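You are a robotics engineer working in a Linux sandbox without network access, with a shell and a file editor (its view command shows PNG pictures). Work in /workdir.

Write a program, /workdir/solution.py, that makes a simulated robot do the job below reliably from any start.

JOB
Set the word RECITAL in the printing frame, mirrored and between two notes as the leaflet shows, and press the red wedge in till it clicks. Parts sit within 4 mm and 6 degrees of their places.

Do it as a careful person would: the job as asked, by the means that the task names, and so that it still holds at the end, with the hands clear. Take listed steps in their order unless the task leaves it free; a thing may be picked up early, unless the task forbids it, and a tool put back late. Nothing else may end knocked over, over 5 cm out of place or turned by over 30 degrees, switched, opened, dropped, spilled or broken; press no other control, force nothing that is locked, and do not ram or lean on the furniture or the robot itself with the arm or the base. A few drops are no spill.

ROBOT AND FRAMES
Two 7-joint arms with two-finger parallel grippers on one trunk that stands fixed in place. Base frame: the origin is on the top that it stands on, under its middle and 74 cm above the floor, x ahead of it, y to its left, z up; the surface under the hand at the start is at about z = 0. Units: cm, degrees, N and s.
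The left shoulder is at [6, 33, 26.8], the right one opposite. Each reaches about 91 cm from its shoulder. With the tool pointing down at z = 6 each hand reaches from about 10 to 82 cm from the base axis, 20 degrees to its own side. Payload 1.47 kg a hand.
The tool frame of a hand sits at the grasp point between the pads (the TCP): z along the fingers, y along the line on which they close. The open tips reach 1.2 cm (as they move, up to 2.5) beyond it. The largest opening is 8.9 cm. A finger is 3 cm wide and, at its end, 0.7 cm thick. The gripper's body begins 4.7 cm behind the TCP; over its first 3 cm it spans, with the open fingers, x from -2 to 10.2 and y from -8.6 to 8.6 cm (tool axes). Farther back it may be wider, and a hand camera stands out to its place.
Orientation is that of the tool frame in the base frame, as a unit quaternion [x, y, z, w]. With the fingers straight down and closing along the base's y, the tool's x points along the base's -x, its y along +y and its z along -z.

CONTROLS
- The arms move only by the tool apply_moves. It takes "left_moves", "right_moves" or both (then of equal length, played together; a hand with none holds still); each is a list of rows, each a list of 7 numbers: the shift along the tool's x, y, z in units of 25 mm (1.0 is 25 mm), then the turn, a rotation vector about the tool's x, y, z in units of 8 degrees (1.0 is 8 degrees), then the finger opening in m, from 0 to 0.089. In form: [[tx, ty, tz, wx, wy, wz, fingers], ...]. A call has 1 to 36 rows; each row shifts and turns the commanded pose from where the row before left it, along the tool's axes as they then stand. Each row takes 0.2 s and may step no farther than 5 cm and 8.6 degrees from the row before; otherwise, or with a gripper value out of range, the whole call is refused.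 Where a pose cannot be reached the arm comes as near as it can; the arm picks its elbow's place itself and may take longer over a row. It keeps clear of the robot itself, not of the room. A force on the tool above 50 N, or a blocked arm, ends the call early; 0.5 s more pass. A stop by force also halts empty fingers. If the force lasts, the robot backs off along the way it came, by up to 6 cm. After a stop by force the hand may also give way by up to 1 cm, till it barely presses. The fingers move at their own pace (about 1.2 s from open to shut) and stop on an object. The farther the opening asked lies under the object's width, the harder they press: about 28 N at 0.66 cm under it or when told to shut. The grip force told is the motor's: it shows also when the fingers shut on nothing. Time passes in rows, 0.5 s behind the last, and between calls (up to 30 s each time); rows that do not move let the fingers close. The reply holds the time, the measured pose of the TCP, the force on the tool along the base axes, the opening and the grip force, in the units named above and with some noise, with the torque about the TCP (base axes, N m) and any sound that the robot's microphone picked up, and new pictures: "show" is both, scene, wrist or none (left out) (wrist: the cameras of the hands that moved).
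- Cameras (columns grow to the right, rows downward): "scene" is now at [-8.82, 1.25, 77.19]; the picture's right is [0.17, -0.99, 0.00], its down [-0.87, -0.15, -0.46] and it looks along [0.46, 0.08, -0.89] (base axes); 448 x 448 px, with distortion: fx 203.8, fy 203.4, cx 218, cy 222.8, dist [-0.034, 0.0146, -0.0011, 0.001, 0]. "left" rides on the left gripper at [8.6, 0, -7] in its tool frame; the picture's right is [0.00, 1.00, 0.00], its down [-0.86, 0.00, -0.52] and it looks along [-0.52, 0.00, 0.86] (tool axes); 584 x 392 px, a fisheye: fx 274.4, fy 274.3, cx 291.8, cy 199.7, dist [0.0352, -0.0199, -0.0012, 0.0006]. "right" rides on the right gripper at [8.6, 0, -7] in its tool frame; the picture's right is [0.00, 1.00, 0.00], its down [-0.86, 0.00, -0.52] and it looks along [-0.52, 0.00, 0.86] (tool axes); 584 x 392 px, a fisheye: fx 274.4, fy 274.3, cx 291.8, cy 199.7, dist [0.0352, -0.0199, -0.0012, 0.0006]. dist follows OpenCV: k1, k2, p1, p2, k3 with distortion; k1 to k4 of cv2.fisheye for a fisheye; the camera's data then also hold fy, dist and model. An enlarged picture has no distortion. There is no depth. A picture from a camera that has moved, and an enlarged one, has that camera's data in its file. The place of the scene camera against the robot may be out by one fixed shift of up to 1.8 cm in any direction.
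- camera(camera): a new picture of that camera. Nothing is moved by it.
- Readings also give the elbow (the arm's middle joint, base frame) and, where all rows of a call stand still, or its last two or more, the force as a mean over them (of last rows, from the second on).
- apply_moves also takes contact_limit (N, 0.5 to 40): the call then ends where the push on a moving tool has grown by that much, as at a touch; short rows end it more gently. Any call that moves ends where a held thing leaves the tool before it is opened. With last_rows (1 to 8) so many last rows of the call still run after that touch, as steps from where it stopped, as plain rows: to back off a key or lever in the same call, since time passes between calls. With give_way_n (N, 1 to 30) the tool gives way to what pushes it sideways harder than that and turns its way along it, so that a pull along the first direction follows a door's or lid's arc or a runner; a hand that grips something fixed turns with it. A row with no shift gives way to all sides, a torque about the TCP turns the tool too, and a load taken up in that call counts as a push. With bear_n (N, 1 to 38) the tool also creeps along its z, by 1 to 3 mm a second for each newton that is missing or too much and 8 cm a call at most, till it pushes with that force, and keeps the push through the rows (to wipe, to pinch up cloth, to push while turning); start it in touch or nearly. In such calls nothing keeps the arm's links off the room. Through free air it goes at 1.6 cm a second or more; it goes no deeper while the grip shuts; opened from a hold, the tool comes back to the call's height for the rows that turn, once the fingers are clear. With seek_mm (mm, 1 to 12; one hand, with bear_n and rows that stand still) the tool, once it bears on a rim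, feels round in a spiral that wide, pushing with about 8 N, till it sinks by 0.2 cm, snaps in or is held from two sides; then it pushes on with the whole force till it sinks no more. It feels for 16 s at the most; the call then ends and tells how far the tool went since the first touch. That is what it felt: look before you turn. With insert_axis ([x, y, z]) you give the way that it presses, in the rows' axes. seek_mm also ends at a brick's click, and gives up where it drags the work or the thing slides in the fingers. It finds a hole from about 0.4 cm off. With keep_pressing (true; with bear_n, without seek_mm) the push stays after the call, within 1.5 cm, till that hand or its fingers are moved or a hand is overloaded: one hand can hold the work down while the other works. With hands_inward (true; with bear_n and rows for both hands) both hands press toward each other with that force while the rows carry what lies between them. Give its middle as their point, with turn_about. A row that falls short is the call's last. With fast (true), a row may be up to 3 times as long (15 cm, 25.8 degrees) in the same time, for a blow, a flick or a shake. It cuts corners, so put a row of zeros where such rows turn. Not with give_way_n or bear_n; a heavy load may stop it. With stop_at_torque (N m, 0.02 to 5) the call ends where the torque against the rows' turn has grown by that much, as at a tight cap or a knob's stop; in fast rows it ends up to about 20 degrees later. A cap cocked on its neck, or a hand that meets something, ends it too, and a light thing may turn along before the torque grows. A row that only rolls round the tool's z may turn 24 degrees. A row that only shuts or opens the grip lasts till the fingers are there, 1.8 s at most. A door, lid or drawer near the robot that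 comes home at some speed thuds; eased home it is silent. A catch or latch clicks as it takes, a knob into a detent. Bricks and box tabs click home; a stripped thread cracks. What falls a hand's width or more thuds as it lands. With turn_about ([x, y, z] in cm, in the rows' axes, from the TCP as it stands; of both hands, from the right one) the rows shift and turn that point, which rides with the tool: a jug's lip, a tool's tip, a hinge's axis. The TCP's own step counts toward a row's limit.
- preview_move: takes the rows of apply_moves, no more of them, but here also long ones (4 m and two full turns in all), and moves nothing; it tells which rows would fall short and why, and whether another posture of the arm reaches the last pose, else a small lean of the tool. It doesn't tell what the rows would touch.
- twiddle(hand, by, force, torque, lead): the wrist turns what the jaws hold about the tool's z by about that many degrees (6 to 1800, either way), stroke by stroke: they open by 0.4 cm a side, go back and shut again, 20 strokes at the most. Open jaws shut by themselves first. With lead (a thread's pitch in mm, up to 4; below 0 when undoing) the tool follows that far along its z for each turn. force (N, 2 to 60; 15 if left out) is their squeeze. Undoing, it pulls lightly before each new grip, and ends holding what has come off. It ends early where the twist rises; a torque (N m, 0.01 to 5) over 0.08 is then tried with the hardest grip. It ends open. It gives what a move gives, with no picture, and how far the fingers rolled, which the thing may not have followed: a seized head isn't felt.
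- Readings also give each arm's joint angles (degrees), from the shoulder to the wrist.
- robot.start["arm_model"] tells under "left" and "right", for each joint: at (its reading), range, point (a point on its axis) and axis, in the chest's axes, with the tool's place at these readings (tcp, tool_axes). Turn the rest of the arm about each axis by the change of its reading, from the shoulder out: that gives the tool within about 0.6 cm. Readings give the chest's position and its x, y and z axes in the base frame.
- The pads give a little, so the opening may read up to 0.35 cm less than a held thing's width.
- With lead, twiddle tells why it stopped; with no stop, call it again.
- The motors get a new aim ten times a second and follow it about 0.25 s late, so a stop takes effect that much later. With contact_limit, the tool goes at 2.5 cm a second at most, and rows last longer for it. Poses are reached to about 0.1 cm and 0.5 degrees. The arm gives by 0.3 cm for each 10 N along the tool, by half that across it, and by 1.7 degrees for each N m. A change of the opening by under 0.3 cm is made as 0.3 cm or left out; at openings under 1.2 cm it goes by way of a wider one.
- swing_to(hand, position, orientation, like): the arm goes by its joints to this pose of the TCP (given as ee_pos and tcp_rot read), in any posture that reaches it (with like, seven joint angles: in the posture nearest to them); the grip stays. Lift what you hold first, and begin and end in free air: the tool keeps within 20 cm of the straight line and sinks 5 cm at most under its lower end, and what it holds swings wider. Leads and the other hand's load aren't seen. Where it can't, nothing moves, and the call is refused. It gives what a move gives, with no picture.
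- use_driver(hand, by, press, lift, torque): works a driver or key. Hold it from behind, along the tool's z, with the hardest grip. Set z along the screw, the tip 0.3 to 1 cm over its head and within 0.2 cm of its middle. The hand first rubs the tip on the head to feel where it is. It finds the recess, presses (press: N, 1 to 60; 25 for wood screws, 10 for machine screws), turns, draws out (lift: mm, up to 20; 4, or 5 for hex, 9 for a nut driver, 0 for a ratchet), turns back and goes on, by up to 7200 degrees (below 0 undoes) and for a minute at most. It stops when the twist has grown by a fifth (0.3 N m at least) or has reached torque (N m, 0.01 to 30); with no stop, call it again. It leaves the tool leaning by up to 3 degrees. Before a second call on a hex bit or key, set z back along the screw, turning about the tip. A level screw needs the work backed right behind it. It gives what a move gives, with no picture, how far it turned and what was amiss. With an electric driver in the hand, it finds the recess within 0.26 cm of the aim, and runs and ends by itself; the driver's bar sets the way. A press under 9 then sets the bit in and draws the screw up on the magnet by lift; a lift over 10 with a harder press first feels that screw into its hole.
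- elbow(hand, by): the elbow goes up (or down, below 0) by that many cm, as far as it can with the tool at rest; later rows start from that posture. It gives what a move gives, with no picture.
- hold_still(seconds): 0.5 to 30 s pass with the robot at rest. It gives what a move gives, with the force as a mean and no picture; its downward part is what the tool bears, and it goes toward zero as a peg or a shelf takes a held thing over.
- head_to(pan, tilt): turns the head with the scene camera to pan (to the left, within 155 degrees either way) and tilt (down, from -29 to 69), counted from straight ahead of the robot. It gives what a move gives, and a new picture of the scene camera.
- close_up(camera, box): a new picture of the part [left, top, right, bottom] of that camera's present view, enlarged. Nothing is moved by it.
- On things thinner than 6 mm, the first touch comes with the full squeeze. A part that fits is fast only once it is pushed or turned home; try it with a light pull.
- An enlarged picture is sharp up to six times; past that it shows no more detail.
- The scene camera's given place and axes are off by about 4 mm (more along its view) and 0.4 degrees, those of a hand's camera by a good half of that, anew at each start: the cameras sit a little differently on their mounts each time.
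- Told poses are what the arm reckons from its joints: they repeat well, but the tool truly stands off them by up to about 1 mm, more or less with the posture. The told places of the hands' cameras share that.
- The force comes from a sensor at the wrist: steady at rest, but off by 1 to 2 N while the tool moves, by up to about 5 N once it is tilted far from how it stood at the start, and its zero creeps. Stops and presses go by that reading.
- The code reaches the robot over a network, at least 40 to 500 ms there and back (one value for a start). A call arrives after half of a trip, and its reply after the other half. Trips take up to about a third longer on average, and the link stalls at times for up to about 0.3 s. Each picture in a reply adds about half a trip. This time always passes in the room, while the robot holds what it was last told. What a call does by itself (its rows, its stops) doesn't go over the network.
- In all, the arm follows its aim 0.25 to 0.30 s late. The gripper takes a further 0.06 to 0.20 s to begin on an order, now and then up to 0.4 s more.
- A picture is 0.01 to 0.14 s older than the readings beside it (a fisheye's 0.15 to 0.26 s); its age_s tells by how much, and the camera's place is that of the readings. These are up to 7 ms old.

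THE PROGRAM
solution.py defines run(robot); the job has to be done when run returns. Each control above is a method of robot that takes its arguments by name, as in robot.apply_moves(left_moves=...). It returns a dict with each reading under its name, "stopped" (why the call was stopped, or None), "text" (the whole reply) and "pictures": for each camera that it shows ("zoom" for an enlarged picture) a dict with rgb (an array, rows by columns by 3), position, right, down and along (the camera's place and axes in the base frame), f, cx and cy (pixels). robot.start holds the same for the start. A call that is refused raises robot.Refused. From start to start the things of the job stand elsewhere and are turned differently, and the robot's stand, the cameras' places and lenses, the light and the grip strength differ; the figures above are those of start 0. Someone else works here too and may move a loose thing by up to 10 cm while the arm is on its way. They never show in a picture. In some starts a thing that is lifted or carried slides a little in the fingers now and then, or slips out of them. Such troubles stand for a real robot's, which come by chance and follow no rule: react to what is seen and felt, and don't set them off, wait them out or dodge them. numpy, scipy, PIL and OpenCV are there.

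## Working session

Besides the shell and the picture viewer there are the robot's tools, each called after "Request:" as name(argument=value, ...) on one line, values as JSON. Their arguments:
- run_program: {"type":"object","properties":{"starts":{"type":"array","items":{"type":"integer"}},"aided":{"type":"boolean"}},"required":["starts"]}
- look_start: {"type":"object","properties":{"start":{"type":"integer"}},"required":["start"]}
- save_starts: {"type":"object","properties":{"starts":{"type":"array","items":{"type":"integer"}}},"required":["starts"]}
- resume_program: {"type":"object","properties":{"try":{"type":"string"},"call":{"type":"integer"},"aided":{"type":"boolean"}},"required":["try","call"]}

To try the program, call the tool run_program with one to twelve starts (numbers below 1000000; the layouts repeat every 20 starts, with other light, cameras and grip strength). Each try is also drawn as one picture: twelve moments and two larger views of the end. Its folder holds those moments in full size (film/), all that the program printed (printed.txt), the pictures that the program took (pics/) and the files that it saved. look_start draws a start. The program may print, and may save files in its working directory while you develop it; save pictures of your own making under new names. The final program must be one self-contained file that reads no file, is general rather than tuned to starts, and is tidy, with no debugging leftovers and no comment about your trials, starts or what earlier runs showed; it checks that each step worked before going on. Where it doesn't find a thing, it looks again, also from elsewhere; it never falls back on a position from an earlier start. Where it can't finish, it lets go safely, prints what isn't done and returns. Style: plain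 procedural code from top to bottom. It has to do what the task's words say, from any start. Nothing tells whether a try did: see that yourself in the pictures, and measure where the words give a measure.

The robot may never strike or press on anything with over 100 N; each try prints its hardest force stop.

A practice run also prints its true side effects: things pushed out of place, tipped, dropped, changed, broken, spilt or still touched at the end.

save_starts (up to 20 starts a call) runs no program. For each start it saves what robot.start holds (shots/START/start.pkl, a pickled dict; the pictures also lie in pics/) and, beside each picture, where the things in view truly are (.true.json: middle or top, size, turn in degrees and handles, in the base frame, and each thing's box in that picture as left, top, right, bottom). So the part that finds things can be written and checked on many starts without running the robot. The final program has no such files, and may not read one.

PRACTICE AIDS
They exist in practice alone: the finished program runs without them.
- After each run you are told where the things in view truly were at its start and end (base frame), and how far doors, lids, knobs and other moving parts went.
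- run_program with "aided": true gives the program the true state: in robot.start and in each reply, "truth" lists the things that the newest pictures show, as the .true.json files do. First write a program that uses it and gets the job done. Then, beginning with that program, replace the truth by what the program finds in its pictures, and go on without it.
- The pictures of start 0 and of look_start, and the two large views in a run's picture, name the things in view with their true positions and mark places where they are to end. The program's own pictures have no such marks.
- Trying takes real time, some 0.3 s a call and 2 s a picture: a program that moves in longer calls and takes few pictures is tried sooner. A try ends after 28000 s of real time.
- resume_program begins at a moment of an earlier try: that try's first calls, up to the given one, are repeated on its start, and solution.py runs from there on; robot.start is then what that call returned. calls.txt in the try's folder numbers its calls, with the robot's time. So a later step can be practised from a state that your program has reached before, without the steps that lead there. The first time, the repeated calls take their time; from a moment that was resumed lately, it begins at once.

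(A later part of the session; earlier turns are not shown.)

Request:
run_program(starts=[3,6,4,5,7,8,9,15], aided=true)

```text
start 3: the program ran to its end; ended at 464 s after 321 calls; force stops 0; side effects: none; picture: runs/014_start3/film.png
truly, at the start (base frame, cm): printing frame middle [25.1, -4.1, 0.8], turned 24.0 degrees; music note block middle [32.0, 31.5, 0.9], turned 78.0 degrees; letter l block middle [33.3, -21.1, 1.5], turned -49.0 degrees; letter a block middle [25.7, 16.1, 1.8], turned 65.0 degrees; letter t block middle [16.3, 19.6, 1.2], turned -175.0 degrees; letter i block middle [38.3, 30.0, 1.5], turned 132.0 degrees; letter c block middle [22.8, -25.8, 1.8], turned -80.0 degrees; letter e block middle [21.5, -41.0, 1.1], turned 11.0 degrees; letter r block middle [40.8, 10.2, 1.8], turned 101.0 degrees; music note block middle [39.3, -36.5, 1.8], turned 165.0 degrees; red locking wedge middle [29.3, -34.5, 1.4], turned 166.0 degrees; second type board middle [34.1, -31.7, 0.3], turned -83.0 degrees; type setting leaflet middle [63.1, -6.9, 13.3], turned -88.0 degrees; letter f block middle [34.2, 15.6, 1.8], turned -95.0 degrees; first type board middle [34.6, 19.6, 0.3], turned -95.0 degrees; blue paint bottle middle [68.0, 23.1, 7.8], turned -68.0 degrees
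truly, at the end (base frame, cm): printing frame middle [25.1, -4.1, 0.8], turned 24.0 degrees; music note block middle [32.0, 31.5, 0.9], turned 78.0 degrees; letter l block middle [17.9, -6.8, 1.9], turned 24.0 degrees; letter a block middle [20.1, -5.8, 1.9], turned 24.0 degrees; letter t block middle [22.6, -4.7, 1.9], turned 24.0 degrees; letter i block middle [24.3, -4.0, 1.9], turned 24.0 degrees; letter c block middle [25.9, -3.2, 1.9], turned 24.0 degrees; letter e block middle [49.8, -19.7, 1.1], turned 17.0 degrees; letter r block middle [40.8, 10.2, 1.8], turned 101.0 degrees; music note block middle [16.2, -7.6, 1.9], turned 24.0 degrees; red locking wedge middle [29.3, -34.5, 1.4], turned 165.0 degrees
truly, parts that move: closet door slides from 0 (shut) to 880 (open) mm: 880 at the start, 880 to 880 on the way, 880 at the end
rying again
[300 429] examine r [ 49.6  -19.88   1.8 ] d26 -> E [ 49.84 -19.72   1.1 ] yaw -164.1 rest 1 lean 0.0 misfit 0.003 lead 0.33 TRUE [49.8, -19.7, 1.1] yaw 17.0 tilt 90
[300 429] plan E None
setting the E: it offers no grip; trying again
[302 429] examine r [ 49.6  -19.88   1.8 ] d26 -> E [ 49.83 -19.72   1.1 ] yaw -164.1 rest 1 lean 0.0 misfit 0.003 lead 0.33 TRUE [49.8, -19.7, 1.1] yaw 17.0 tilt 90
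[302 429] plan E None
setting the E: it offers no grip; trying again
[304 429] examine r [ 49.6  -19.88   1.8 ] d26 -> E [ 49.83 -19.71   1.1 ] yaw -164.1 rest 1 lean 0.0 misfit 0.004 lead 0.32 TRUE [49.8, -19.7, 1.1] yaw 17.0 tilt 90
[304 429] plan E None
setting the E: it offers no grip; trying again
[306 429] examine r [ 49.6  -19.88   1.8 ] d26 -> E [ 49.83 -19.72   1.1 ] yaw -164.1 rest 1 lean 0.0 misfit 0.004 lead 0.33 TRUE [49.8, -19.7, 1.1] yaw 17.0 tilt 90
[306 429] plan E None
setting the E: it offers no grip; trying again
[308 429] examine r [ 49.6  -19.88   1.8 ] d26 -> E [ 49.83 -19.71   1.1 ] yaw -164.2 rest 1 lean 0.0 misfit 0.004 lead 0.32 TRUE [49.8, -19.7, 1.1] yaw 17.0 tilt 90
[308 429] plan E None
setting the E: it offers no grip; trying again
[310 429] examine r [ 49.6  -19.88   1.8 ] d26 -> E [ 49.83 -19.71   1.1 ] yaw -164.2 rest 1 lean 0.0 misfit 0.004 lead 0.32 TRUE [49.8, -19.7, 1.1] yaw 17.0 tilt 90
[310 429] plan E None
setting the E: it offers no grip; trying again
[312 429] examine r [ 49.6  -19.88   1.8 ] d26 -> E [ 49.84 -19.72   1.1 ] yaw -164.1 rest 1 lean 0.0 misfit 0.004 lead 0.33 TRUE [49.8, -19.7, 1.1] yaw 17.0 tilt 90
[312 429] plan E None
setting the E: it offers no grip; trying again
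[314 429] examine r [ 49.6  -19.88   1.8 ] d26 -> E [ 49.83 -19.71   1.1 ] yaw -164.2 rest 1 lean 0.0 misfit 0.003 lead 0.33 TRUE [49.8, -19.7, 1.1] yaw 17.0 tilt 90
[314 429] plan E None
setting the E: it offers no grip; trying again
[316 429] examine r [ 49.6  -19.88   1.8 ] d26 -> E [ 49.83 -19.72   1.1 ] yaw -164.2 rest 1 lean 0.0 misfit 0.004 lead 0.32 TRUE [49.8, -19.7, 1.1] yaw 17.0 tilt 90
[316 429] plan E None
setting the E: it offers no grip; trying again
[318 429] examine r [ 49.6  -19.88   1.8 ] d26 -> E [ 49.83 -19.72   1.1 ] yaw -164.1 rest 1 lean 0.0 misfit 0.004 lead 0.32 TRUE [49.8, -19.7, 1.1] yaw 17.0 tilt 90
[318 429] plan E None
setting the E: it offers no grip; trying again
Not done: setting the E did not succeed. Still to set: ['E', 'R', 'note', 'wedge']. The wedge has clicked: False.
[321 464] real time 498

start 6: the program ran to its end; ended at 907 s after 531 calls; force stops 0; side effects: none; picture: runs/014_start6/film.png
truly, at the start (base frame, cm): printing frame middle [23.9, -5.1, 0.8], turned 95.0 degrees; music note block middle [30.1, 29.5, 1.8], turned 173.0 degrees; letter l block middle [39.9, -26.8, 1.8], turned -59.0 degrees; letter a block middle [38.0, 16.1, 1.8], turned -68.0 degrees; letter t block middle [17.2, 26.7, 1.8], turned -153.0 degrees; letter i block middle [35.5, 21.3, 1.8], turned -162.0 degrees; letter c block middle [21.1, -33.4, 1.8], turned -23.0 degrees; letter e block middle [34.5, -31.5, 1.8], turned -10.0 degrees; letter r block middle [24.6, 19.8, 1.8], turned 165.0 degrees; music note block middle [40.8, -19.3, 0.9], turned 33.0 degrees; red locking wedge middle [28.2, -22.7, 1.3], turned 97.0 degrees; second type board middle [31.0, -32.4, 0.3], turned -83.0 degrees; type setting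 leaflet middle [59.1, -16.6, 13.3], turned -92.0 degrees; letter f block middle [30.4, 19.1, 1.8], turned -74.0 degrees; first type board middle [29.3, 22.9, 0.3], turned -74.0 degrees; blue paint bottle middle [63.0, 23.1, 7.8], turned -68.0 degrees
truly, at the end (base frame, cm): printing frame middle [23.9, -5.2, 0.8], turned 95.0 degrees; music note block middle [24.2, -14.7, 1.9], turned 95.0 degrees; letter l block middle [24.0, -12.8, 1.9], turned 95.0 degrees; letter a block middle [23.8, -10.4, 1.9], turned 95.0 degrees; letter t block middle [23.6, -7.7, 1.9], turned 95.0 degrees; letter i block middle [23.4, -5.9, 1.9], turned -85.0 degrees; letter c block middle [23.2, -4.1, 1.9], turned 95.0 degrees; letter e block middle [38.0, 11.0, 1.2], turned 120.0 degrees; letter r block middle [24.6, 19.8, 1.8], turned 165.0 degrees; music note block middle [40.8, -19.3, 0.9], turned 33.0 degrees; red locking wedge middle [28.2, -22.7, 1.3], turned 97.0 degrees
easured anew; trying again
[412 703] frame (array([23.72, -4.37]), '95.01')  TRUE [23.9, -5.2, 0.8] yaw 95.0 tilt 0
[423 724] frame (array([23.82, -5.13]), '94.99') [-0.02 -0.01  0.01  0.03 -0.02 -0.  ] TRUE [23.9, -5.2, 0.8] yaw 95.0 tilt 0
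setting the E: the frame had to be measured anew; trying again
[426 727] frame (array([23.74, -4.46]), '95.01')  TRUE [23.9, -5.2, 0.8] yaw 95.0 tilt 0
[437 748] frame (array([23.85, -5.1 ]), '94.91') [ 0.    0.   -0.01 -0.01 -0.05 -0.01] TRUE [23.9, -5.2, 0.8] yaw 95.0 tilt 0
setting the E: the frame had to be measured anew; trying again
[440 751] frame (array([23.76, -4.47]), '94.91')  TRUE [23.9, -5.2, 0.8] yaw 95.0 tilt 0
[451 771] frame (array([23.84, -5.11]), '94.98') [-0.01 -0.   -0.    0.02  0.    0.01] TRUE [23.9, -5.2, 0.8] yaw 95.0 tilt 0
setting the E: the frame had to be measured anew; trying again
[454 774] frame (array([23.75, -4.39]), '94.93')  TRUE [23.9, -5.2, 0.8] yaw 95.0 tilt 0
[465 794] frame (array([23.82, -5.12]), '94.99') [-0.01  0.01  0.01  0.03 -0.02 -0.  ] TRUE [23.9, -5.2, 0.8] yaw 95.0 tilt 0
setting the E: the frame had to be measured anew; trying again
[468 798] frame (array([23.74, -4.4 ]), '94.98')  TRUE [23.9, -5.2, 0.8] yaw 95.0 tilt 0
[479 818] frame (array([23.83, -5.1 ]), '94.98') [ 0.07 -0.04 -0.01  0.03  0.12  0.03] TRUE [23.9, -5.2, 0.8] yaw 95.0 tilt 0
setting the E: the frame had to be measured anew; trying again
[482 821] frame (array([23.73, -4.44]), '94.96')  TRUE [23.9, -5.2, 0.8] yaw 95.0 tilt 0
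[493 841] frame (array([23.82, -5.11]), '94.99') [-0.01  0.01  0.02  0.   -0.02 -0.01] TRUE [23.9, -5.2, 0.8] yaw 95.0 tilt 0
setting the E: the frame had to be measured anew; trying again
[496 844] frame (array([23.75, -4.43]), '94.94')  TRUE [23.9, -5.2, 0.8] yaw 95.0 tilt 0
[507 865] frame (array([23.81, -5.1 ]), '94.93') [ 0.   -0.01 -0.01  0.02  0.01 -0.  ] TRUE [23.9, -5.2, 0.8] yaw 95.0 tilt 0
setting the E: the frame had to be measured anew; trying again
[510 868] frame (array([23.76, -4.44]), '95.04')  TRUE [23.9, -5.2, 0.8] yaw 95.0 tilt 0
[521 888] frame (array([23.83, -5.1 ]), '94.96') [-0.02 -0.    0.01 -0.01 -0.05 -0.01] TRUE [23.9, -5.2, 0.8] yaw 95.0 tilt 0
setting the E: the frame had to be measured anew; trying again
Not done: setting the E did not succeed. Still to set: ['E', 'R', 'note', 'wedge']. The wedge has clicked: False.
[527 897]   stopped apply_moves in row 10 (left hand):  was asked; the  [37.76, 11.47, 3.61] [0.8, -0.1, -0.1]
[531 907] real time 971

start 4: the program ran to its end; ended at 599 s after 395 calls; force stops 0; side effects: none; picture: runs/014_start4/film.png
truly, at the start (base frame, cm): printing frame middle [28.8, -8.3, 0.8], turned -144.0 degrees; music note block middle [30.9, 15.2, 1.8], turned -111.0 degrees; letter l block middle [44.6, -43.7, 1.8], turned 147.0 degrees; letter a block middle [37.9, 7.6, 1.8], turned 87.0 degrees; letter t block middle [20.6, 22.3, 1.5], turned 47.0 degrees; letter i block middle [33.6, 22.9, 1.8], turned 32.0 degrees; letter c block middle [38.9, -29.8, 1.8], turned -125.0 degrees; letter e block middle [41.0, -38.8, 1.8], turned 107.0 degrees; letter r block middle [23.1, 9.3, 1.8], turned -95.0 degrees; music note block middle [27.4, -26.6, 1.2], turned -142.0 degrees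; red locking wedge middle [25.1, -32.9, 1.4], turned -116.0 degrees; second type board middle [33.8, -37.5, 0.3], turned -86.0 degrees; type setting leaflet middle [61.1, -17.4, 13.3], turned -82.0 degrees; letter f block middle [33.2, 10.6, 1.8], turned -92.0 degrees; first type board middle [33.3, 14.6, 0.3], turned -92.0 degrees; blue paint bottle middle [68.0, 18.1, 7.8], turned -68.0 degrees
truly, at the end (base frame, cm): printing frame middle [28.8, -8.3, 0.8], turned -144.0 degrees; music note block middle [36.8, -3.1, 1.9], turned -144.0 degrees; letter l block middle [35.3, -4.2, 1.9], turned -144.0 degrees; letter a block middle [33.3, -5.6, 1.9], turned -144.0 degrees; letter t block middle [31.1, -7.2, 1.9], turned -144.0 degrees; letter i block middle [29.6, -8.3, 1.9], turned 36.0 degrees; letter c block middle [28.2, -9.4, 1.9], turned -144.0 degrees; letter e block middle [26.4, -10.7, 1.9], turned -144.0 degrees; letter r block middle [24.5, -12.0, 1.9], turned -144.0 degrees; music note block middle [22.9, -13.3, 1.9], turned -144.0 degrees; red locking wedge middle [21.4, -14.4, 2.4], turned -144.0 degrees
, 21.8]
[372 577]   text: heard: snap
[373 578]   press [21.41, -13.86, 9.99] [-0.2, -0.7, -0.4]
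[377 585] frame (array([28.8 , -8.22]), '-144.18')  TRUE [28.8, -8.3, 0.8] yaw -144.0 tilt 0
[378 585] in slot (array([ 0.01,  0.03, -0.04]), array([ 0.64, -0.83, -0.08])) note [36.81 -3.09  1.84] yaw -144.3 rest 0 lean 1.0 misfit 0.000 lead 0.00 TRUE [36.8, -3.1, 1.9] yaw -144.0 tilt 0
[379 585] in slot (array([-0.01,  0.04, -0.03]), array([ 0.65, -0.25, -0.03])) L [35.33 -4.17  1.85] yaw -144.2 rest 0 lean 0.7 misfit 0.001 lead 0.00 TRUE [35.3, -4.2, 1.9] yaw -144.0 tilt 0
[380 585] in slot (array([-0.  ,  0.04, -0.02]), array([ 0.74,  0.04, -0.21])) A [33.38 -5.58  1.86] yaw -144.4 rest 0 lean 0.7 misfit 0.001 lead 0.00 TRUE [33.3, -5.6, 1.9] yaw -144.0 tilt 0
[381 585] in slot (array([ 0.01, -0.01, -0.02]), array([ 0.11, -0.14, -0.08])) T [31.15 -7.13  1.86] yaw -144.3 rest 0 lean 0.2 misfit 0.001 lead 0.00 TRUE [31.1, -7.2, 1.9] yaw -144.0 tilt 0
[382 585] in slot (array([ 0.04,  0.  , -0.03]), array([ 0.53, -1.22, -0.15])) I [29.59 -8.27  1.85] yaw -144.3 rest 0 lean 1.3 misfit 0.001 lead 0.00 TRUE [29.6, -8.3, 1.9] yaw 36.0 tilt 0
[383 585] in slot (array([-0.01,  0.05, -0.02]), array([ 0.78,  1.96, -0.04])) C [28.24 -9.31  1.86] yaw -144.2 rest 0 lean 2.1 misfit 0.001 lead 0.00 TRUE [28.2, -9.4, 1.9] yaw -144.0 tilt 0
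[384 585] in slot (array([ 0.  ,  0.02, -0.03]), array([ 0.45, -0.03, -0.22])) E [ 26.39 -10.6    1.85] yaw -144.4 rest 0 lean 0.5 misfit 0.001 lead 0.00 TRUE [26.4, -10.7, 1.9] yaw -144.0 tilt 0
[385 585] in slot (array([0.03, 0.02, 0.01]), array([ 0.34, -0.41, -0.64])) R [ 24.5  -11.96   1.89] yaw -144.8 rest 0 lean 0.5 misfit 0.001 lead 0.00 TRUE [24.5, -12.0, 1.9] yaw -144.0 tilt 0
[386 585] in slot (array([ 0.03,  0.02, -0.  ]), array([ 0.19,  0.45, -0.02])) note [ 22.83 -13.17   1.88] yaw -144.2 rest 0 lean 0.5 misfit 0.000 lead 0.00 TRUE [22.9, -13.3, 1.9] yaw -144.0 tilt 0
[387 585] in slot (array([ 0.51, -0.2 , -0.08]), array([ -7.33, -10.32,  -0.76])) wedge [ 20.99 -14.24   2.35] yaw -144.3 rest 0 lean 12.7 misfit 0.031 lead 0.00 TRUE [21.4, -14.4, 2.4] yaw -144.0 tilt 0
[392 595] frame (array([28.84, -8.4 ]), '-143.92')  TRUE [28.8, -8.3, 0.8] yaw -144.0 tilt 0
[393 595] in slot (array([ 0.24, -0.09, -0.01]), array([ 0.04, -0.97, -0.65])) wedge [ 21.39 -14.34   2.42] yaw -144.6 rest 0 lean 1.0 misfit 0.009 lead 0.00 TRUE [21.4, -14.4, 2.4] yaw -144.0 tilt 0
Done: the row is set and the wedge has clicked.
[395 599] real time 618

start 5: the program ran to its end; ended at 775 s after 502 calls; force stops 0; side effects: none; picture: runs/014_start5/film.png
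truly, at the start (base frame, cm): printing frame middle [21.0, -4.3, 0.8], turned 56.0 degrees; music note block middle [21.0, 29.9, 1.8], turned -160.0 degrees; letter l block middle [23.6, -40.5, 1.7], turned -162.0 degrees; letter a block middle [29.9, 29.6, 1.8], turned 121.0 degrees; letter t block middle [3.1, 21.7, 1.2], turned -37.0 degrees; letter i block middle [18.3, 12.0, 1.8], turned 7.0 degrees; letter c block middle [25.2, -24.4, 1.8], turned 56.0 degrees; letter e block middle [18.3, -39.6, 1.8], turned -128.0 degrees; letter r block middle [29.0, 18.1, 1.8], turned 178.0 degrees; music note block middle [29.3, -34.8, 1.8], turned -151.0 degrees; red locking wedge middle [22.3, -34.2, 1.4], turned -49.0 degrees; closet door middle [-7.3, -76.6, 31.7], slid to 88.0 (shut 0.0, open 88.0); type setting leaflet middle [54.6, -11.9, 13.3], turned -90.0 degrees; blue paint bottle middle [58.0, 23.1, 7.8], turned -68.0 degrees; letter f block middle [23.5, 16.5, 1.8], turned -90.0 degrees; yellow paint bottle middle [56.8, 31.3, 7.8], turned -82.0 degrees
truly, at the end (base frame, cm): printing frame middle [21.0, -4.3, 0.8], turned 56.0 degrees; music note block middle [24.9, 2.4, 1.9], turned 56.0 degrees; letter l block middle [16.3, -10.3, 1.9], turned 56.0 degrees; letter a block middle [17.7, -8.4, 1.9], turned 56.0 degrees; letter t block middle [19.2, -6.1, 1.9], turned 56.0 degrees; letter i block middle [20.2, -4.5, 1.9], turned 56.0 degrees; letter c block middle [21.2, -3.1, 1.9], turned 56.0 degrees; letter e block middle [22.4, -1.2, 1.9], turned 56.0 degrees; letter r block middle [23.7, 0.6, 1.9], turned 56.0 degrees; music note block middle [15.3, -11.9, 1.9], turned 56.0 degrees; red locking wedge middle [25.9, 3.9, 2.4], turned -124.0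 degrees
truly, parts that move: closet door slides from 0 (shut) to 880 (open) mm: 880 at the start, 880 to 880 on the way, 880 at the end
] [-1.5, -3.1, 14.9]
[478 752]   press [25.83, 3.9, 6.52] [-2.1, -2.3, 15.1]
[478 752]   text: heard: snap
[479 753]   press [25.79, 3.75, 10.6] [-0.1, 0.1, 0.3]
[483 760] frame (array([21.12, -4.34]), '56.28')  TRUE [21.0, -4.3, 0.8] yaw 56.0 tilt 0
[484 760] in slot (array([ 0.  ,  0.01, -0.05]), array([ 0.31, -0.81, -0.1 ])) note [ 15.42 -11.95   1.83] yaw 56.2 rest 0 lean 0.9 misfit 0.001 lead 0.00 TRUE [15.3, -11.9, 1.9] yaw 56.0 tilt 0
[485 760] in slot (array([ 0.01,  0.04, -0.05]), array([ 0.02, -0.97,  0.11])) L [ 16.43 -10.39   1.83] yaw 56.4 rest 0 lean 1.0 misfit 0.001 lead 0.00 TRUE [16.3, -10.3, 1.9] yaw 56.0 tilt 0
[486 760] in slot (array([ 0.01,  0.02, -0.01]), array([ 0.31, -0.06,  0.  ])) A [17.78 -8.41  1.87] yaw 56.3 rest 0 lean 0.3 misfit 0.001 lead 0.00 TRUE [17.7, -8.4, 1.9] yaw 56.0 tilt 0
[487 760] in slot (array([ 0.01, -0.03, -0.1 ]), array([-0.13, -0.64,  0.15])) T [19.32 -6.19  1.78] yaw 56.4 rest 0 lean 0.7 misfit 0.002 lead 0.00 TRUE [19.2, -6.1, 1.9] yaw 56.0 tilt 0
[488 760] in slot (array([ 0.03,  0.05, -0.07]), array([ 1.  , -0.66,  0.01])) I [20.32 -4.54  1.81] yaw 56.3 rest 0 lean 1.2 misfit 0.002 lead 0.00 TRUE [20.2, -4.5, 1.9] yaw 56.0 tilt 0
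[489 760] in slot (array([-0.01,  0.08, -0.06]), array([ 0.88,  1.9 , -0.16])) C [21.25 -3.11  1.82] yaw 56.1 rest 0 lean 2.1 misfit 0.002 lead 0.00 TRUE [21.2, -3.1, 1.9] yaw 56.0 tilt 0
[490 760] in slot (array([-0.02,  0.05, -0.09]), array([ 0.42,  1.09, -0.44])) E [22.52 -1.26  1.79] yaw 55.8 rest 0 lean 1.2 misfit 0.002 lead 0.00 TRUE [22.4, -1.2, 1.9] yaw 56.0 tilt 0
[491 760] in slot (array([ 0.01,  0.  , -0.03]), array([ 0.12,  0.55, -0.24])) R [23.85  0.65  1.85] yaw 56.0 rest 0 lean 0.6 misfit 0.004 lead 0.00 TRUE [23.7, 0.6, 1.9] yaw 56.0 tilt 0
[492 760] in slot (array([ 0.08,  0.05, -0.05]), array([0.03, 0.19, 0.67])) note [24.98  2.44  1.83] yaw 56.9 rest 0 lean 0.2 misfit 0.002 lead 0.00 TRUE [24.9, 2.4, 1.9] yaw 56.0 tilt 0
[493 760] in slot (array([ 0.51, -0.15, -0.09]), array([ -8.74, -11.37,  -0.35])) wedge [26.31  4.06  2.34] yaw 56.8 rest 0 lean 14.3 misfit 0.033 lead 0.00 TRUE [25.9, 3.9, 2.4] yaw -124.0 tilt 0
[499 770] frame (array([20.96, -4.25]), '55.96')  TRUE [21.0, -4.3, 0.8] yaw 56.0 tilt 0
[500 770] in slot (array([0.15, 0.  , 0.01]), array([ 0.17, -2.4 , -1.34])) wedge [25.88  3.92  2.44] yaw 54.6 rest 0 lean 2.4 misfit 0.005 lead 0.00 TRUE [25.9, 3.9, 2.4] yaw -124.0 tilt 0
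Done: the row is set and the wedge has clicked.
[502 775] real time 772

start 7: the program ran to its end; ended at 874 s after 484 calls; force stops 0; side effects: none; picture: runs/014_start7/film.png
truly, at the start (base frame, cm): printing frame middle [25.7, -8.8, 0.8], turned -1.0 degrees; music note block middle [37.9, 14.3, 1.8], turned 110.0 degrees; letter l block middle [24.0, -27.0, 1.8], turned -163.0 degrees; letter a block middle [45.5, 19.7, 1.8], turned -73.0 degrees; letter t block middle [15.6, 21.6, 1.2], turned -18.0 degrees; letter i block middle [23.3, 13.0, 1.2], turned 16.0 degrees; letter c block middle [39.7, -29.7, 1.8], turned -32.0 degrees; letter e block middle [44.0, -40.1, 1.5], turned -121.0 degrees; letter r block middle [37.1, 30.6, 1.8], turned 154.0 degrees; music note block middle [39.7, -18.9, 0.9], turned -88.0 degrees; red locking wedge middle [30.6, -35.8, 1.4], turned -64.0 degrees; second type board middle [35.5, -30.6, 0.3], turned -82.0 degrees; letter f block middle [36.9, 19.8, 1.8], turned -109.0 degrees; first type board middle [38.2, 23.6, 0.3], turned -109.0 degrees; type setting leaflet middle [62.3, -12.8, 13.3], turned -94.0 degrees; orange jotter middle [61.5, -61.5, 1.8], turned -95.0 degrees
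truly, at the end (base frame, cm): printing frame middle [25.7, -8.8, 0.8], turned -1.0 degrees; music note block middle [16.2, -8.0, 1.9], turned -1.0 degrees; letter l block middle [18.0, -8.1, 1.9], turned -1.0 degrees; letter a block middle [20.4, -8.1, 1.9], turned -1.0 degrees; letter t block middle [23.1, -8.2, 1.9], turned -1.0 degrees; letter i block middle [25.0, -8.3, 1.9], turned -1.0 degrees; letter c block middle [26.8, -8.3, 1.9], turned -1.0 degrees; letter e block middle [29.0, -8.3, 1.9], turned -1.0 degrees; letter r block middle [31.3, -8.4, 1.9], turned -1.0 degrees; music note block middle [33.4, -8.5, 1.9], turned -1.0 degrees; red locking wedge middle [35.2, -8.5, 2.4], turned -1.0 degrees
'-1.47') [-0.01 -0.02  0.02  0.02 -0.02 -0.  ] TRUE [25.7, -8.8, 0.8] yaw -1.0 tilt 0
checking the row: the frame had to be measured anew; trying again
[454 827] frame (array([25.65, -8.86]), '-1.53')  TRUE [25.7, -8.8, 0.8] yaw -1.0 tilt 0
[455 827] in slot (array([-0.05,  0.06, -0.06]), array([ 0.32, -0.35, -0.  ])) note [16.16 -8.05  1.82] yaw -1.5 rest 0 lean 0.5 misfit 0.001 lead 0.00 TRUE [16.2, -8.0, 1.9] yaw -1.0 tilt 0
[456 827] in slot (array([-0.02,  0.  , -0.02]), array([ 0.33, -0.67, -0.12])) L [18.03 -8.16  1.86] yaw -1.6 rest 0 lean 0.7 misfit 0.001 lead 0.00 TRUE [18.0, -8.1, 1.9] yaw -1.0 tilt 0
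[457 827] in slot (array([-0.01,  0.05, -0.02]), array([ 0.41, -0.31, -0.18])) A [20.44 -8.18  1.86] yaw -1.7 rest 0 lean 0.5 misfit 0.001 lead 0.00 TRUE [20.4, -8.1, 1.9] yaw -1.0 tilt 0
[458 827] in slot (array([-0.01,  0.01, -0.08]), array([ 0.13, -0.26,  0.1 ])) T [23.14 -8.29  1.8 ] yaw -1.4 rest 0 lean 0.3 misfit 0.002 lead 0.00 TRUE [23.1, -8.2, 1.9] yaw -1.0 tilt 0
[459 827] in slot (array([ 0.04,  0.  , -0.03]), array([ 0.7 , -1.48, -0.19])) I [25.09 -8.35  1.85] yaw -1.7 rest 0 lean 1.6 misfit 0.001 lead 0.00 TRUE [25.0, -8.3, 1.9] yaw -1.0 tilt 0
[460 827] in slot (array([-0.03,  0.06, -0.03]), array([ 0.59,  1.75, -0.06])) C [26.78 -8.33  1.85] yaw -1.6 rest 0 lean 1.8 misfit 0.002 lead 0.00 TRUE [26.8, -8.3, 1.9] yaw -1.0 tilt 0
[461 827] in slot (array([-0.02,  0.01, -0.07]), array([ 0.11,  0.65, -0.32])) E [29.03 -8.44  1.81] yaw -1.8 rest 0 lean 0.7 misfit 0.002 lead 0.00 TRUE [29.0, -8.3, 1.9] yaw -1.0 tilt 0
[462 827] in slot (array([ 0.02,  0.03, -0.06]), array([-0.02,  0.35, -0.28])) R [31.38 -8.49  1.82] yaw -1.8 rest 0 lean 0.4 misfit 0.002 lead 0.00 TRUE [31.3, -8.4, 1.9] yaw -1.0 tilt 0
[463 827] in slot (array([ 0.03,  0.02, -0.02]), array([0.19, 0.75, 0.72])) note [33.43 -8.55  1.86] yaw -0.8 rest 0 lean 0.8 misfit 0.001 lead 0.00 TRUE [33.4, -8.5, 1.9] yaw -1.0 tilt 0
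[464 827] in slot (array([ 0.47, -0.16, -0.07]), array([ -8.44, -11.05,  -0.23])) wedge [35.52 -8.79  2.36] yaw -0.9 rest 0 lean 13.9 misfit 0.031 lead 0.00 TRUE [35.2, -8.5, 2.4] yaw -1.0 tilt 0
[470 845] frame None  TRUE [25.7, -8.8, 0.8] yaw -1.0 tilt 0
[481 867] frame (array([25.68, -8.86]), '-1.40') [ 0.01  0.01 -0.01  0.    0.04  0.01] TRUE [25.7, -8.8, 0.8] yaw -1.0 tilt 0
checking the row: the frame had to be measured anew; trying again
Not done: checking the row did not succeed. Still to set: []. The wedge has clicked: True.
[484 874] real time 825

start 8: the program ran to its end; ended at 1202 s after 716 calls; force stops 0; side effects: none; picture: runs/014_start8/film.png
truly, at the start (base frame, cm): printing frame middle [26.0, 19.0, 0.8], turned -88.0 degrees; music note block middle [37.1, 34.0, 0.9], turned -81.0 degrees; letter l block middle [33.1, 0.1, 1.8], turned 76.0 degrees; letter a block middle [36.7, 45.2, 1.8], turned 59.0 degrees; letter t block middle [6.3, 50.5, 1.2], turned 152.0 degrees; letter i block middle [35.3, 52.0, 1.8], turned 38.0 degrees; letter c block middle [20.0, -10.7, 1.8], turned 142.0 degrees; letter e block middle [41.0, -2.7, 1.4], turned -171.0 degrees; letter r block middle [17.9, 35.3, 1.6], turned 100.0 degrees; music note block middle [37.5, -11.6, 1.8], turned -54.0 degrees; red locking wedge middle [19.7, -4.9, 1.4], turned -174.0 degrees; type setting leaflet middle [57.4, 21.5, 13.3], turned -87.0 degrees; second type board middle [28.5, -5.5, 0.3], turned -90.0 degrees; first type board middle [28.5, 45.5, 0.3], turned -90.0 degrees; letter f block middle [28.5, 41.5, 1.8], turned -90.0 degrees
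truly, at the end (base frame, cm): printing frame middle [26.0, 19.0, 0.8], turned -88.0 degrees; music note block middle [26.8, 11.4, 1.9], turned -88.0 degrees; letter l block middle [26.2, 26.7, 1.9], turned -88.0 degrees; letter a block middle [26.3, 24.3, 1.9], turned -88.0 degrees; letter t block middle [26.4, 21.6, 1.9], turned -88.0 degrees; letter i block middle [26.5, 19.7, 1.9], turned -88.0 degrees; letter c block middle [26.5, 18.0, 1.9], turned -88.0 degrees; letter e block middle [26.6, 15.7, 1.9], turned -88.0 degrees; letter r block middle [26.7, 13.4, 1.9], turned -88.0 degrees; music note block middle [26.1, 28.6, 1.9], turned -88.0 degrees; red locking wedge middle [26.9, 9.5, 2.4], turned -88.0 degrees; closet door middle [-2.3, -51.6, 31.7], slid to 88.0 (shut 0.0, open 88.0)
truly, parts that move: closet door slides from 0 (shut) to 880 (open) mm: 880 at the start, 880 to 880 on the way, 880 at the end
 [26.82, 9.64, 6.53] [-5.1, 3.2, 24.9]
[694 1178]   text: heard: snap
[695 1179]   press [26.59, 9.98, 10.13] [-0.4, 0.6, -0.1]
[699 1186] frame (array([25.88, 19.03]), '-87.95')  TRUE [26.0, 19.0, 0.8] yaw -88.0 tilt 0
[700 1186] in slot (array([ 0.02, -0.  , -0.02]), array([ 0.47, -0.89, -0.1 ])) note [26.04 28.53  1.86] yaw -88.0 rest 0 lean 1.0 misfit 0.001 lead 0.00 TRUE [26.1, 28.6, 1.9] yaw -88.0 tilt 0
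[701 1186] in slot (array([ 0.  ,  0.03, -0.02]), array([ 0.18, -0.11,  0.03])) L [26.14 26.7   1.86] yaw -87.9 rest 0 lean 0.2 misfit 0.001 lead 0.00 TRUE [26.2, 26.7, 1.9] yaw -88.0 tilt 0
[702 1186] in slot (array([-0.  ,  0.05, -0.02]), array([0.35, 0.22, 0.27])) A [26.24 24.3   1.86] yaw -87.7 rest 0 lean 0.4 misfit 0.001 lead 0.00 TRUE [26.3, 24.3, 1.9] yaw -88.0 tilt 0
[703 1186] in slot (array([ 0.02,  0.01, -0.03]), array([-0.24, -0.14, -0.1 ])) T [26.3  21.58  1.85] yaw -88.0 rest 0 lean 0.3 misfit 0.001 lead 0.00 TRUE [26.4, 21.6, 1.9] yaw -88.0 tilt 0
[704 1186] in slot (array([ 0.05,  0.02, -0.06]), array([ 1.03, -0.73, -0.11])) I [26.38 19.66  1.82] yaw -88.1 rest 0 lean 1.3 misfit 0.000 lead 0.00 TRUE [26.5, 19.7, 1.9] yaw -88.0 tilt 0
[705 1186] in slot (array([-0.01,  0.07, -0.01]), array([ 0.78,  2.33, -0.03])) C [26.49 17.96  1.87] yaw -88.0 rest 0 lean 2.5 misfit 0.001 lead 0.00 TRUE [26.5, 18.0, 1.9] yaw -88.0 tilt 0
[706 1186] in slot (array([ 0.01,  0.02, -0.04]), array([ 0.28,  0.34, -0.12])) E [26.52 15.7   1.84] yaw -88.1 rest 0 lean 0.4 misfit 0.001 lead 0.00 TRUE [26.6, 15.7, 1.9] yaw -88.0 tilt 0
[707 1186] in slot (array([ 0.04,  0.02, -0.04]), array([ 0.29,  0.11, -0.07])) R [26.6  13.37  1.84] yaw -88.0 rest 0 lean 0.3 misfit 0.001 lead 0.00 TRUE [26.7, 13.4, 1.9] yaw -88.0 tilt 0
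[708 1186] in slot (array([ 0.04,  0.02, -0.03]), array([-0.01,  0.55,  0.15])) note [26.68 11.32  1.85] yaw -87.8 rest 0 lean 0.6 misfit 0.001 lead 0.00 TRUE [26.8, 11.4, 1.9] yaw -88.0 tilt 0
[709 1186] in slot (array([ 0.54, -0.19, -0.09]), array([ -7.6 , -10.86,  -0.62])) wedge [26.55  9.17  2.34] yaw -87.8 rest 0 lean 13.3 misfit 0.028 lead 0.00 TRUE [26.9, 9.5, 2.4] yaw -88.0 tilt 0
[713 1196] frame (array([26.08, 19.16]), '-88.12')  TRUE [26.0, 19.0, 0.8] yaw -88.0 tilt 0
[714 1196] in slot (array([ 0.12, -0.04, -0.03]), array([-0.21, -0.64, -0.47])) wedge [26.85  9.6   2.4 ] yaw -88.6 rest 0 lean 0.7 misfit 0.012 lead 0.00 TRUE [26.9, 9.5, 2.4] yaw -88.0 tilt 0
Done: the row is set and the wedge has clicked.
[716 1202] real time 1147

start 9: the program ran to its end; ended at 759 s after 468 calls; force stops 0; side effects: none; picture: runs/014_start9/film.png
truly, at the start (base frame, cm): printing frame middle [32.4, -5.1, 0.8], turned -159.0 degrees; music note block middle [40.1, 26.2, 1.8], turned 27.0 degrees; letter l block middle [37.3, -35.5, 1.8], turned 37.0 degrees; letter a block middle [45.7, 18.0, 1.6], turned -68.0 degrees; letter t block middle [17.9, 33.3, 1.2], turned 109.0 degrees; letter i block middle [38.8, 19.8, 1.8], turned 91.0 degrees; letter c block middle [44.8, -34.4, 1.8], turned 96.0 degrees; letter e block middle [30.1, -30.9, 1.8], turned -161.0 degrees; letter r block middle [24.0, 13.7, 1.8], turned 178.0 degrees; music note block middle [26.5, -19.0, 1.2], turned -114.0 degrees; red locking wedge middle [29.6, -26.2, 1.4], turned -37.0 degrees; second type board middle [33.4, -31.7, 0.3], turned -75.0 degrees; letter f block middle [33.8, 15.7, 1.8], turned -94.0 degrees; type setting leaflet middle [60.9, -8.1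, 13.3], turned -91.0 degrees; first type board middle [34.0, 19.6, 0.3], turned -94.0 degrees; orange jotter middle [61.5, -61.5, 1.8], turned -95.0 degrees
truly, at the end (base frame, cm): printing frame middle [32.4, -5.1, 0.8], turned -159.0 degrees; music note block middle [41.5, -2.1, 1.9], turned -159.0 degrees; letter l block middle [39.7, -2.8, 1.9], turned -159.0 degrees; letter a block middle [37.5, -3.6, 1.9], turned -159.0 degrees; letter t block middle [35.0, -4.6, 1.9], turned -159.0 degrees; letter i block middle [33.2, -5.3, 1.9], turned 21.0 degrees; letter c block middle [31.6, -5.9, 1.9], turned -159.0 degrees; letter e block middle [29.5, -6.8, 1.9], turned -159.0 degrees; letter r block middle [27.4, -7.5, 1.9], turned -159.0 degrees; music note block middle [25.4, -8.3, 1.9], turned -159.0 degrees; red locking wedge middle [23.7, -9.0, 2.4], turned 21.0 degrees
ss [23.83, -8.96, 6.65] [-0.9, 0.0, 4.9]
[444 732]   press [23.81, -8.9, 6.64] [-1.4, -1.5, 9.8]
[445 733]   press [23.84, -8.89, 6.64] [-3.3, -2.4, 12.6]
[446 734]   press [23.81, -8.91, 6.63] [-2.6, -1.8, 14.2]
[447 736]   press [23.82, -8.9, 6.62] [-3.2, -1.9, 16.5]
[448 737]   press [23.75, -8.96, 6.55] [-1.9, -4.1, 17.6]
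[448 737]   text: heard: snap
[449 738]   press [23.6, -9.16, 10.49] [-0.2, 0.2, -0.3]
[456 750] frame (array([32.43, -5.1 ]), '-159.22')  TRUE [32.4, -5.1, 0.8] yaw -159.0 tilt 0
[457 750] in slot (array([-0.02, -0.06,  0.02]), array([ 0.77, -1.04, -0.  ])) note [41.42 -2.16  1.9 ] yaw -159.2 rest 0 lean 1.3 misfit 0.001 lead 0.00 TRUE [41.5, -2.1, 1.9] yaw -159.0 tilt 0
[458 750] in slot (array([-0.02, -0.05,  0.05]), array([ 0.48, -0.79,  0.22])) L [39.7  -2.82  1.93] yaw -159.0 rest 0 lean 0.9 misfit 0.001 lead 0.00 TRUE [39.7, -2.8, 1.9] yaw -159.0 tilt 0
[459 750] in slot (array([-0.04, -0.02,  0.06]), array([ 0.69,  0.39, -0.13])) A [37.47 -3.7   1.94] yaw -159.4 rest 0 lean 0.8 misfit 0.001 lead 0.00 TRUE [37.5, -3.6, 1.9] yaw -159.0 tilt 0
[460 750] in slot (array([-0.03, -0.03,  0.01]), array([ 0.18, -0.53,  0.29])) T [34.94 -4.66  1.89] yaw -158.9 rest 0 lean 0.6 misfit 0.000 lead 0.00 TRUE [35.0, -4.6, 1.9] yaw -159.0 tilt 0
[461 750] in slot (array([ 0.02, -0.  ,  0.  ]), array([ 0.44, -2.49,  0.09])) I [33.13 -5.37  1.88] yaw -159.1 rest 0 lean 2.5 misfit 0.001 lead 0.00 TRUE [33.2, -5.3, 1.9] yaw 21.0 tilt 0
[462 750] in slot (array([-0.05, -0.02,  0.03]), array([0.85, 1.06, 0.21])) C [31.55 -5.95  1.91] yaw -159.0 rest 0 lean 1.4 misfit 0.001 lead 0.00 TRUE [31.6, -5.9, 1.9] yaw -159.0 tilt 0
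[463 750] in slot (array([-0.05, -0.  , -0.  ]), array([ 0.29, -0.18,  0.14])) E [29.46 -6.76  1.88] yaw -159.1 rest 0 lean 0.3 misfit 0.001 lead 0.00 TRUE [29.5, -6.8, 1.9] yaw -159.0 tilt 0
[464 750] in slot (array([-0.04, -0.02,  0.02]), array([ 0.37, -0.06, -0.14])) R [27.28 -7.56  1.9 ] yaw -159.4 rest 0 lean 0.4 misfit 0.001 lead 0.00 TRUE [27.4, -7.5, 1.9] yaw -159.0 tilt 0
[465 750] in slot (array([-0.01, -0.01,  0.04]), array([ 0.84, -0.59, -0.3 ])) note [25.35 -8.31  1.92] yaw -159.5 rest 0 lean 1.0 misfit 0.003 lead 0.00 TRUE [25.4, -8.3, 1.9] yaw -159.0 tilt 0
[466 750] in slot (array([ 0.14,  0.02, -0.01]), array([1.02, 0.33, 1.01])) wedge [23.67 -8.98  2.42] yaw -158.2 rest 0 lean 1.1 misfit 0.020 lead 0.00 TRUE [23.7, -9.0, 2.4] yaw 21.0 tilt 0
Done: the row is set and the wedge has clicked.
[468 759] real time 744

start 15: the program ran to its end; ended at 832 s after 527 calls; force stops 0; side effects: none; picture: runs/014_start15/film.png
truly, at the start (base frame, cm): printing frame middle [31.6, 3.5, 0.8], turned -106.0 degrees; music note block middle [44.0, 42.4, 0.9], turned -8.0 degrees; letter l block middle [24.3, -29.2, 1.8], turned -162.0 degrees; letter a block middle [40.4, 35.7, 1.8], turned 156.0 degrees; letter t block middle [25.7, 38.3, 1.8], turned -168.0 degrees; letter i block middle [46.4, 21.4, 0.6], turned -7.0 degrees; letter c block middle [29.6, -22.0, 1.8], turned -77.0 degrees; letter e block middle [45.6, -23.1, 1.5], turned 79.0 degrees; letter r block middle [25.8, 21.5, 1.8], turned -117.0 degrees; music note block middle [24.1, -18.4, 1.8], turned 41.0 degrees; red locking wedge middle [26.8, -12.7, 1.4], turned 107.0 degrees; second type board middle [33.5, -20.5, 0.3], turned -90.0 degrees; letter f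 block middle [33.5, 26.5, 1.8], turned -90.0 degrees; type setting leaflet middle [60.0, 5.0, 13.3], turned -93.0 degrees; first type board middle [33.5, 30.5, 0.3], turned -90.0 degrees; blue paint bottle middle [68.0, 33.1, 7.8], turned -68.0 degrees
truly, at the end (base frame, cm): printing frame middle [31.7, 3.6, 0.8], turned -106.0 degrees; music note block middle [30.0, -3.9, 1.9], turned -106.0 degrees; letter l block middle [34.2, 10.8, 1.9], turned -106.0 degrees; letter a block middle [33.6, 8.5, 1.9], turned -106.0 degrees; letter t block middle [32.9, 5.9, 1.9], turned -106.0 degrees; letter i block middle [32.4, 4.1, 1.9], turned 74.0 degrees; letter c block middle [31.8, 2.4, 1.9], turned -106.0 degrees; letter e block middle [31.2, 0.3, 1.9], turned -106.0 degrees; letter r block middle [30.6, -1.9, 1.9], turned -106.0 degrees; music note block middle [34.7, 12.6, 1.9], turned -106.0 degrees; red locking wedge middle [29.5, -5.7, 2.4], turned -106.0 degrees; letter f block middle [33.5, 26.5, 1.8], turned -90.0 degrees
0.14] [0.4, -0.3, -0.2]
[503 808] frame (array([31.62,  3.5 ]), '-105.88')  TRUE [31.7, 3.6, 0.8] yaw -106.0 tilt 0
[504 808] in slot (array([-0.01, -0.06,  0.01]), array([ 0.68, -1.82, -0.18])) note [34.62 12.47  1.89] yaw -106.1 rest 0 lean 1.9 misfit 0.001 lead 0.00 TRUE [34.7, 12.6, 1.9] yaw -106.0 tilt 0
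[505 808] in slot (array([-0.03, -0.06,  0.04]), array([ 0.61, -0.83,  0.07])) L [34.12 10.71  1.92] yaw -105.8 rest 0 lean 1.0 misfit 0.001 lead 0.00 TRUE [34.2, 10.8, 1.9] yaw -106.0 tilt 0
[506 808] in slot (array([-0.04, -0.03,  0.08]), array([0.65, 0.51, 0.06])) A [33.5   8.41  1.96] yaw -105.8 rest 0 lean 0.8 misfit 0.003 lead 0.00 TRUE [33.6, 8.5, 1.9] yaw -106.0 tilt 0
[507 808] in slot (array([ 0.02, -0.04,  0.12]), array([-0.92, -2.01,  0.67])) T [32.74  5.75  2.  ] yaw -105.2 rest 0 lean 2.2 misfit 0.033 lead 0.00 TRUE [32.9, 5.9, 1.9] yaw -106.0 tilt 0
[508 808] in slot None None
[509 808] in slot (array([-0.04, -0.03,  0.05]), array([0.8 , 0.55, 0.4 ])) C [31.75  2.29  1.93] yaw -105.5 rest 0 lean 1.0 misfit 0.003 lead 0.00 TRUE [31.8, 2.4, 1.9] yaw -106.0 tilt 0
[510 808] in slot (array([-0.05, -0.04,  0.01]), array([ 0.55, -0.63,  0.18])) E [31.13  0.14  1.89] yaw -105.7 rest 0 lean 0.8 misfit 0.002 lead 0.00 TRUE [31.2, 0.3, 1.9] yaw -106.0 tilt 0
[511 808] in slot (array([-0.04, -0.05,  0.  ]), array([0.44, 0.07, 0.16])) R [30.5  -2.08  1.88] yaw -105.7 rest 0 lean 0.4 misfit 0.002 lead 0.00 TRUE [30.6, -1.9, 1.9] yaw -106.0 tilt 0
[512 808] in slot (array([-0.03, -0.09,  0.04]), array([0.62, 0.1 , 0.34])) note [29.89 -4.05  1.92] yaw -105.5 rest 0 lean 0.6 misfit 0.001 lead 0.00 TRUE [30.0, -3.9, 1.9] yaw -106.0 tilt 0
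[513 808] in slot (array([ 0.13, -0.02,  0.04]), array([ 1.04, -0.23,  1.2 ])) wedge [29.46 -5.81  2.47] yaw -104.7 rest 0 lean 1.1 misfit 0.024 lead 0.00 TRUE [29.5, -5.7, 2.4] yaw -106.0 tilt 0
[518 820] frame (array([31.71,  3.56]), '-105.69')  TRUE [31.7, 3.6, 0.8] yaw -106.0 tilt 0
[519 820] in slot (array([-0.04,  0.04,  0.02]), array([-0.17, -6.38, -0.32])) I [32.39  3.95  1.9 ] yaw -106.0 rest 0 lean 6.4 misfit 0.007 lead 0.00 TRUE [32.4, 4.1, 1.9] yaw 74.0 tilt 0
[524 828] frame (array([31.56,  3.24]), '-106.00')  TRUE [31.7, 3.6, 0.8] yaw -106.0 tilt 0
[525 828] in slot (array([-0.05, -0.08,  0.09]), array([-2.13, -2.64,  1.52])) I [32.22  4.    1.97] yaw -104.4 rest 0 lean 3.4 misfit 0.007 lead 0.00 TRUE [32.4, 4.1, 1.9] yaw 74.0 tilt 0
Done: the row is set and the wedge has clicked.
[527 832] real time 821
```

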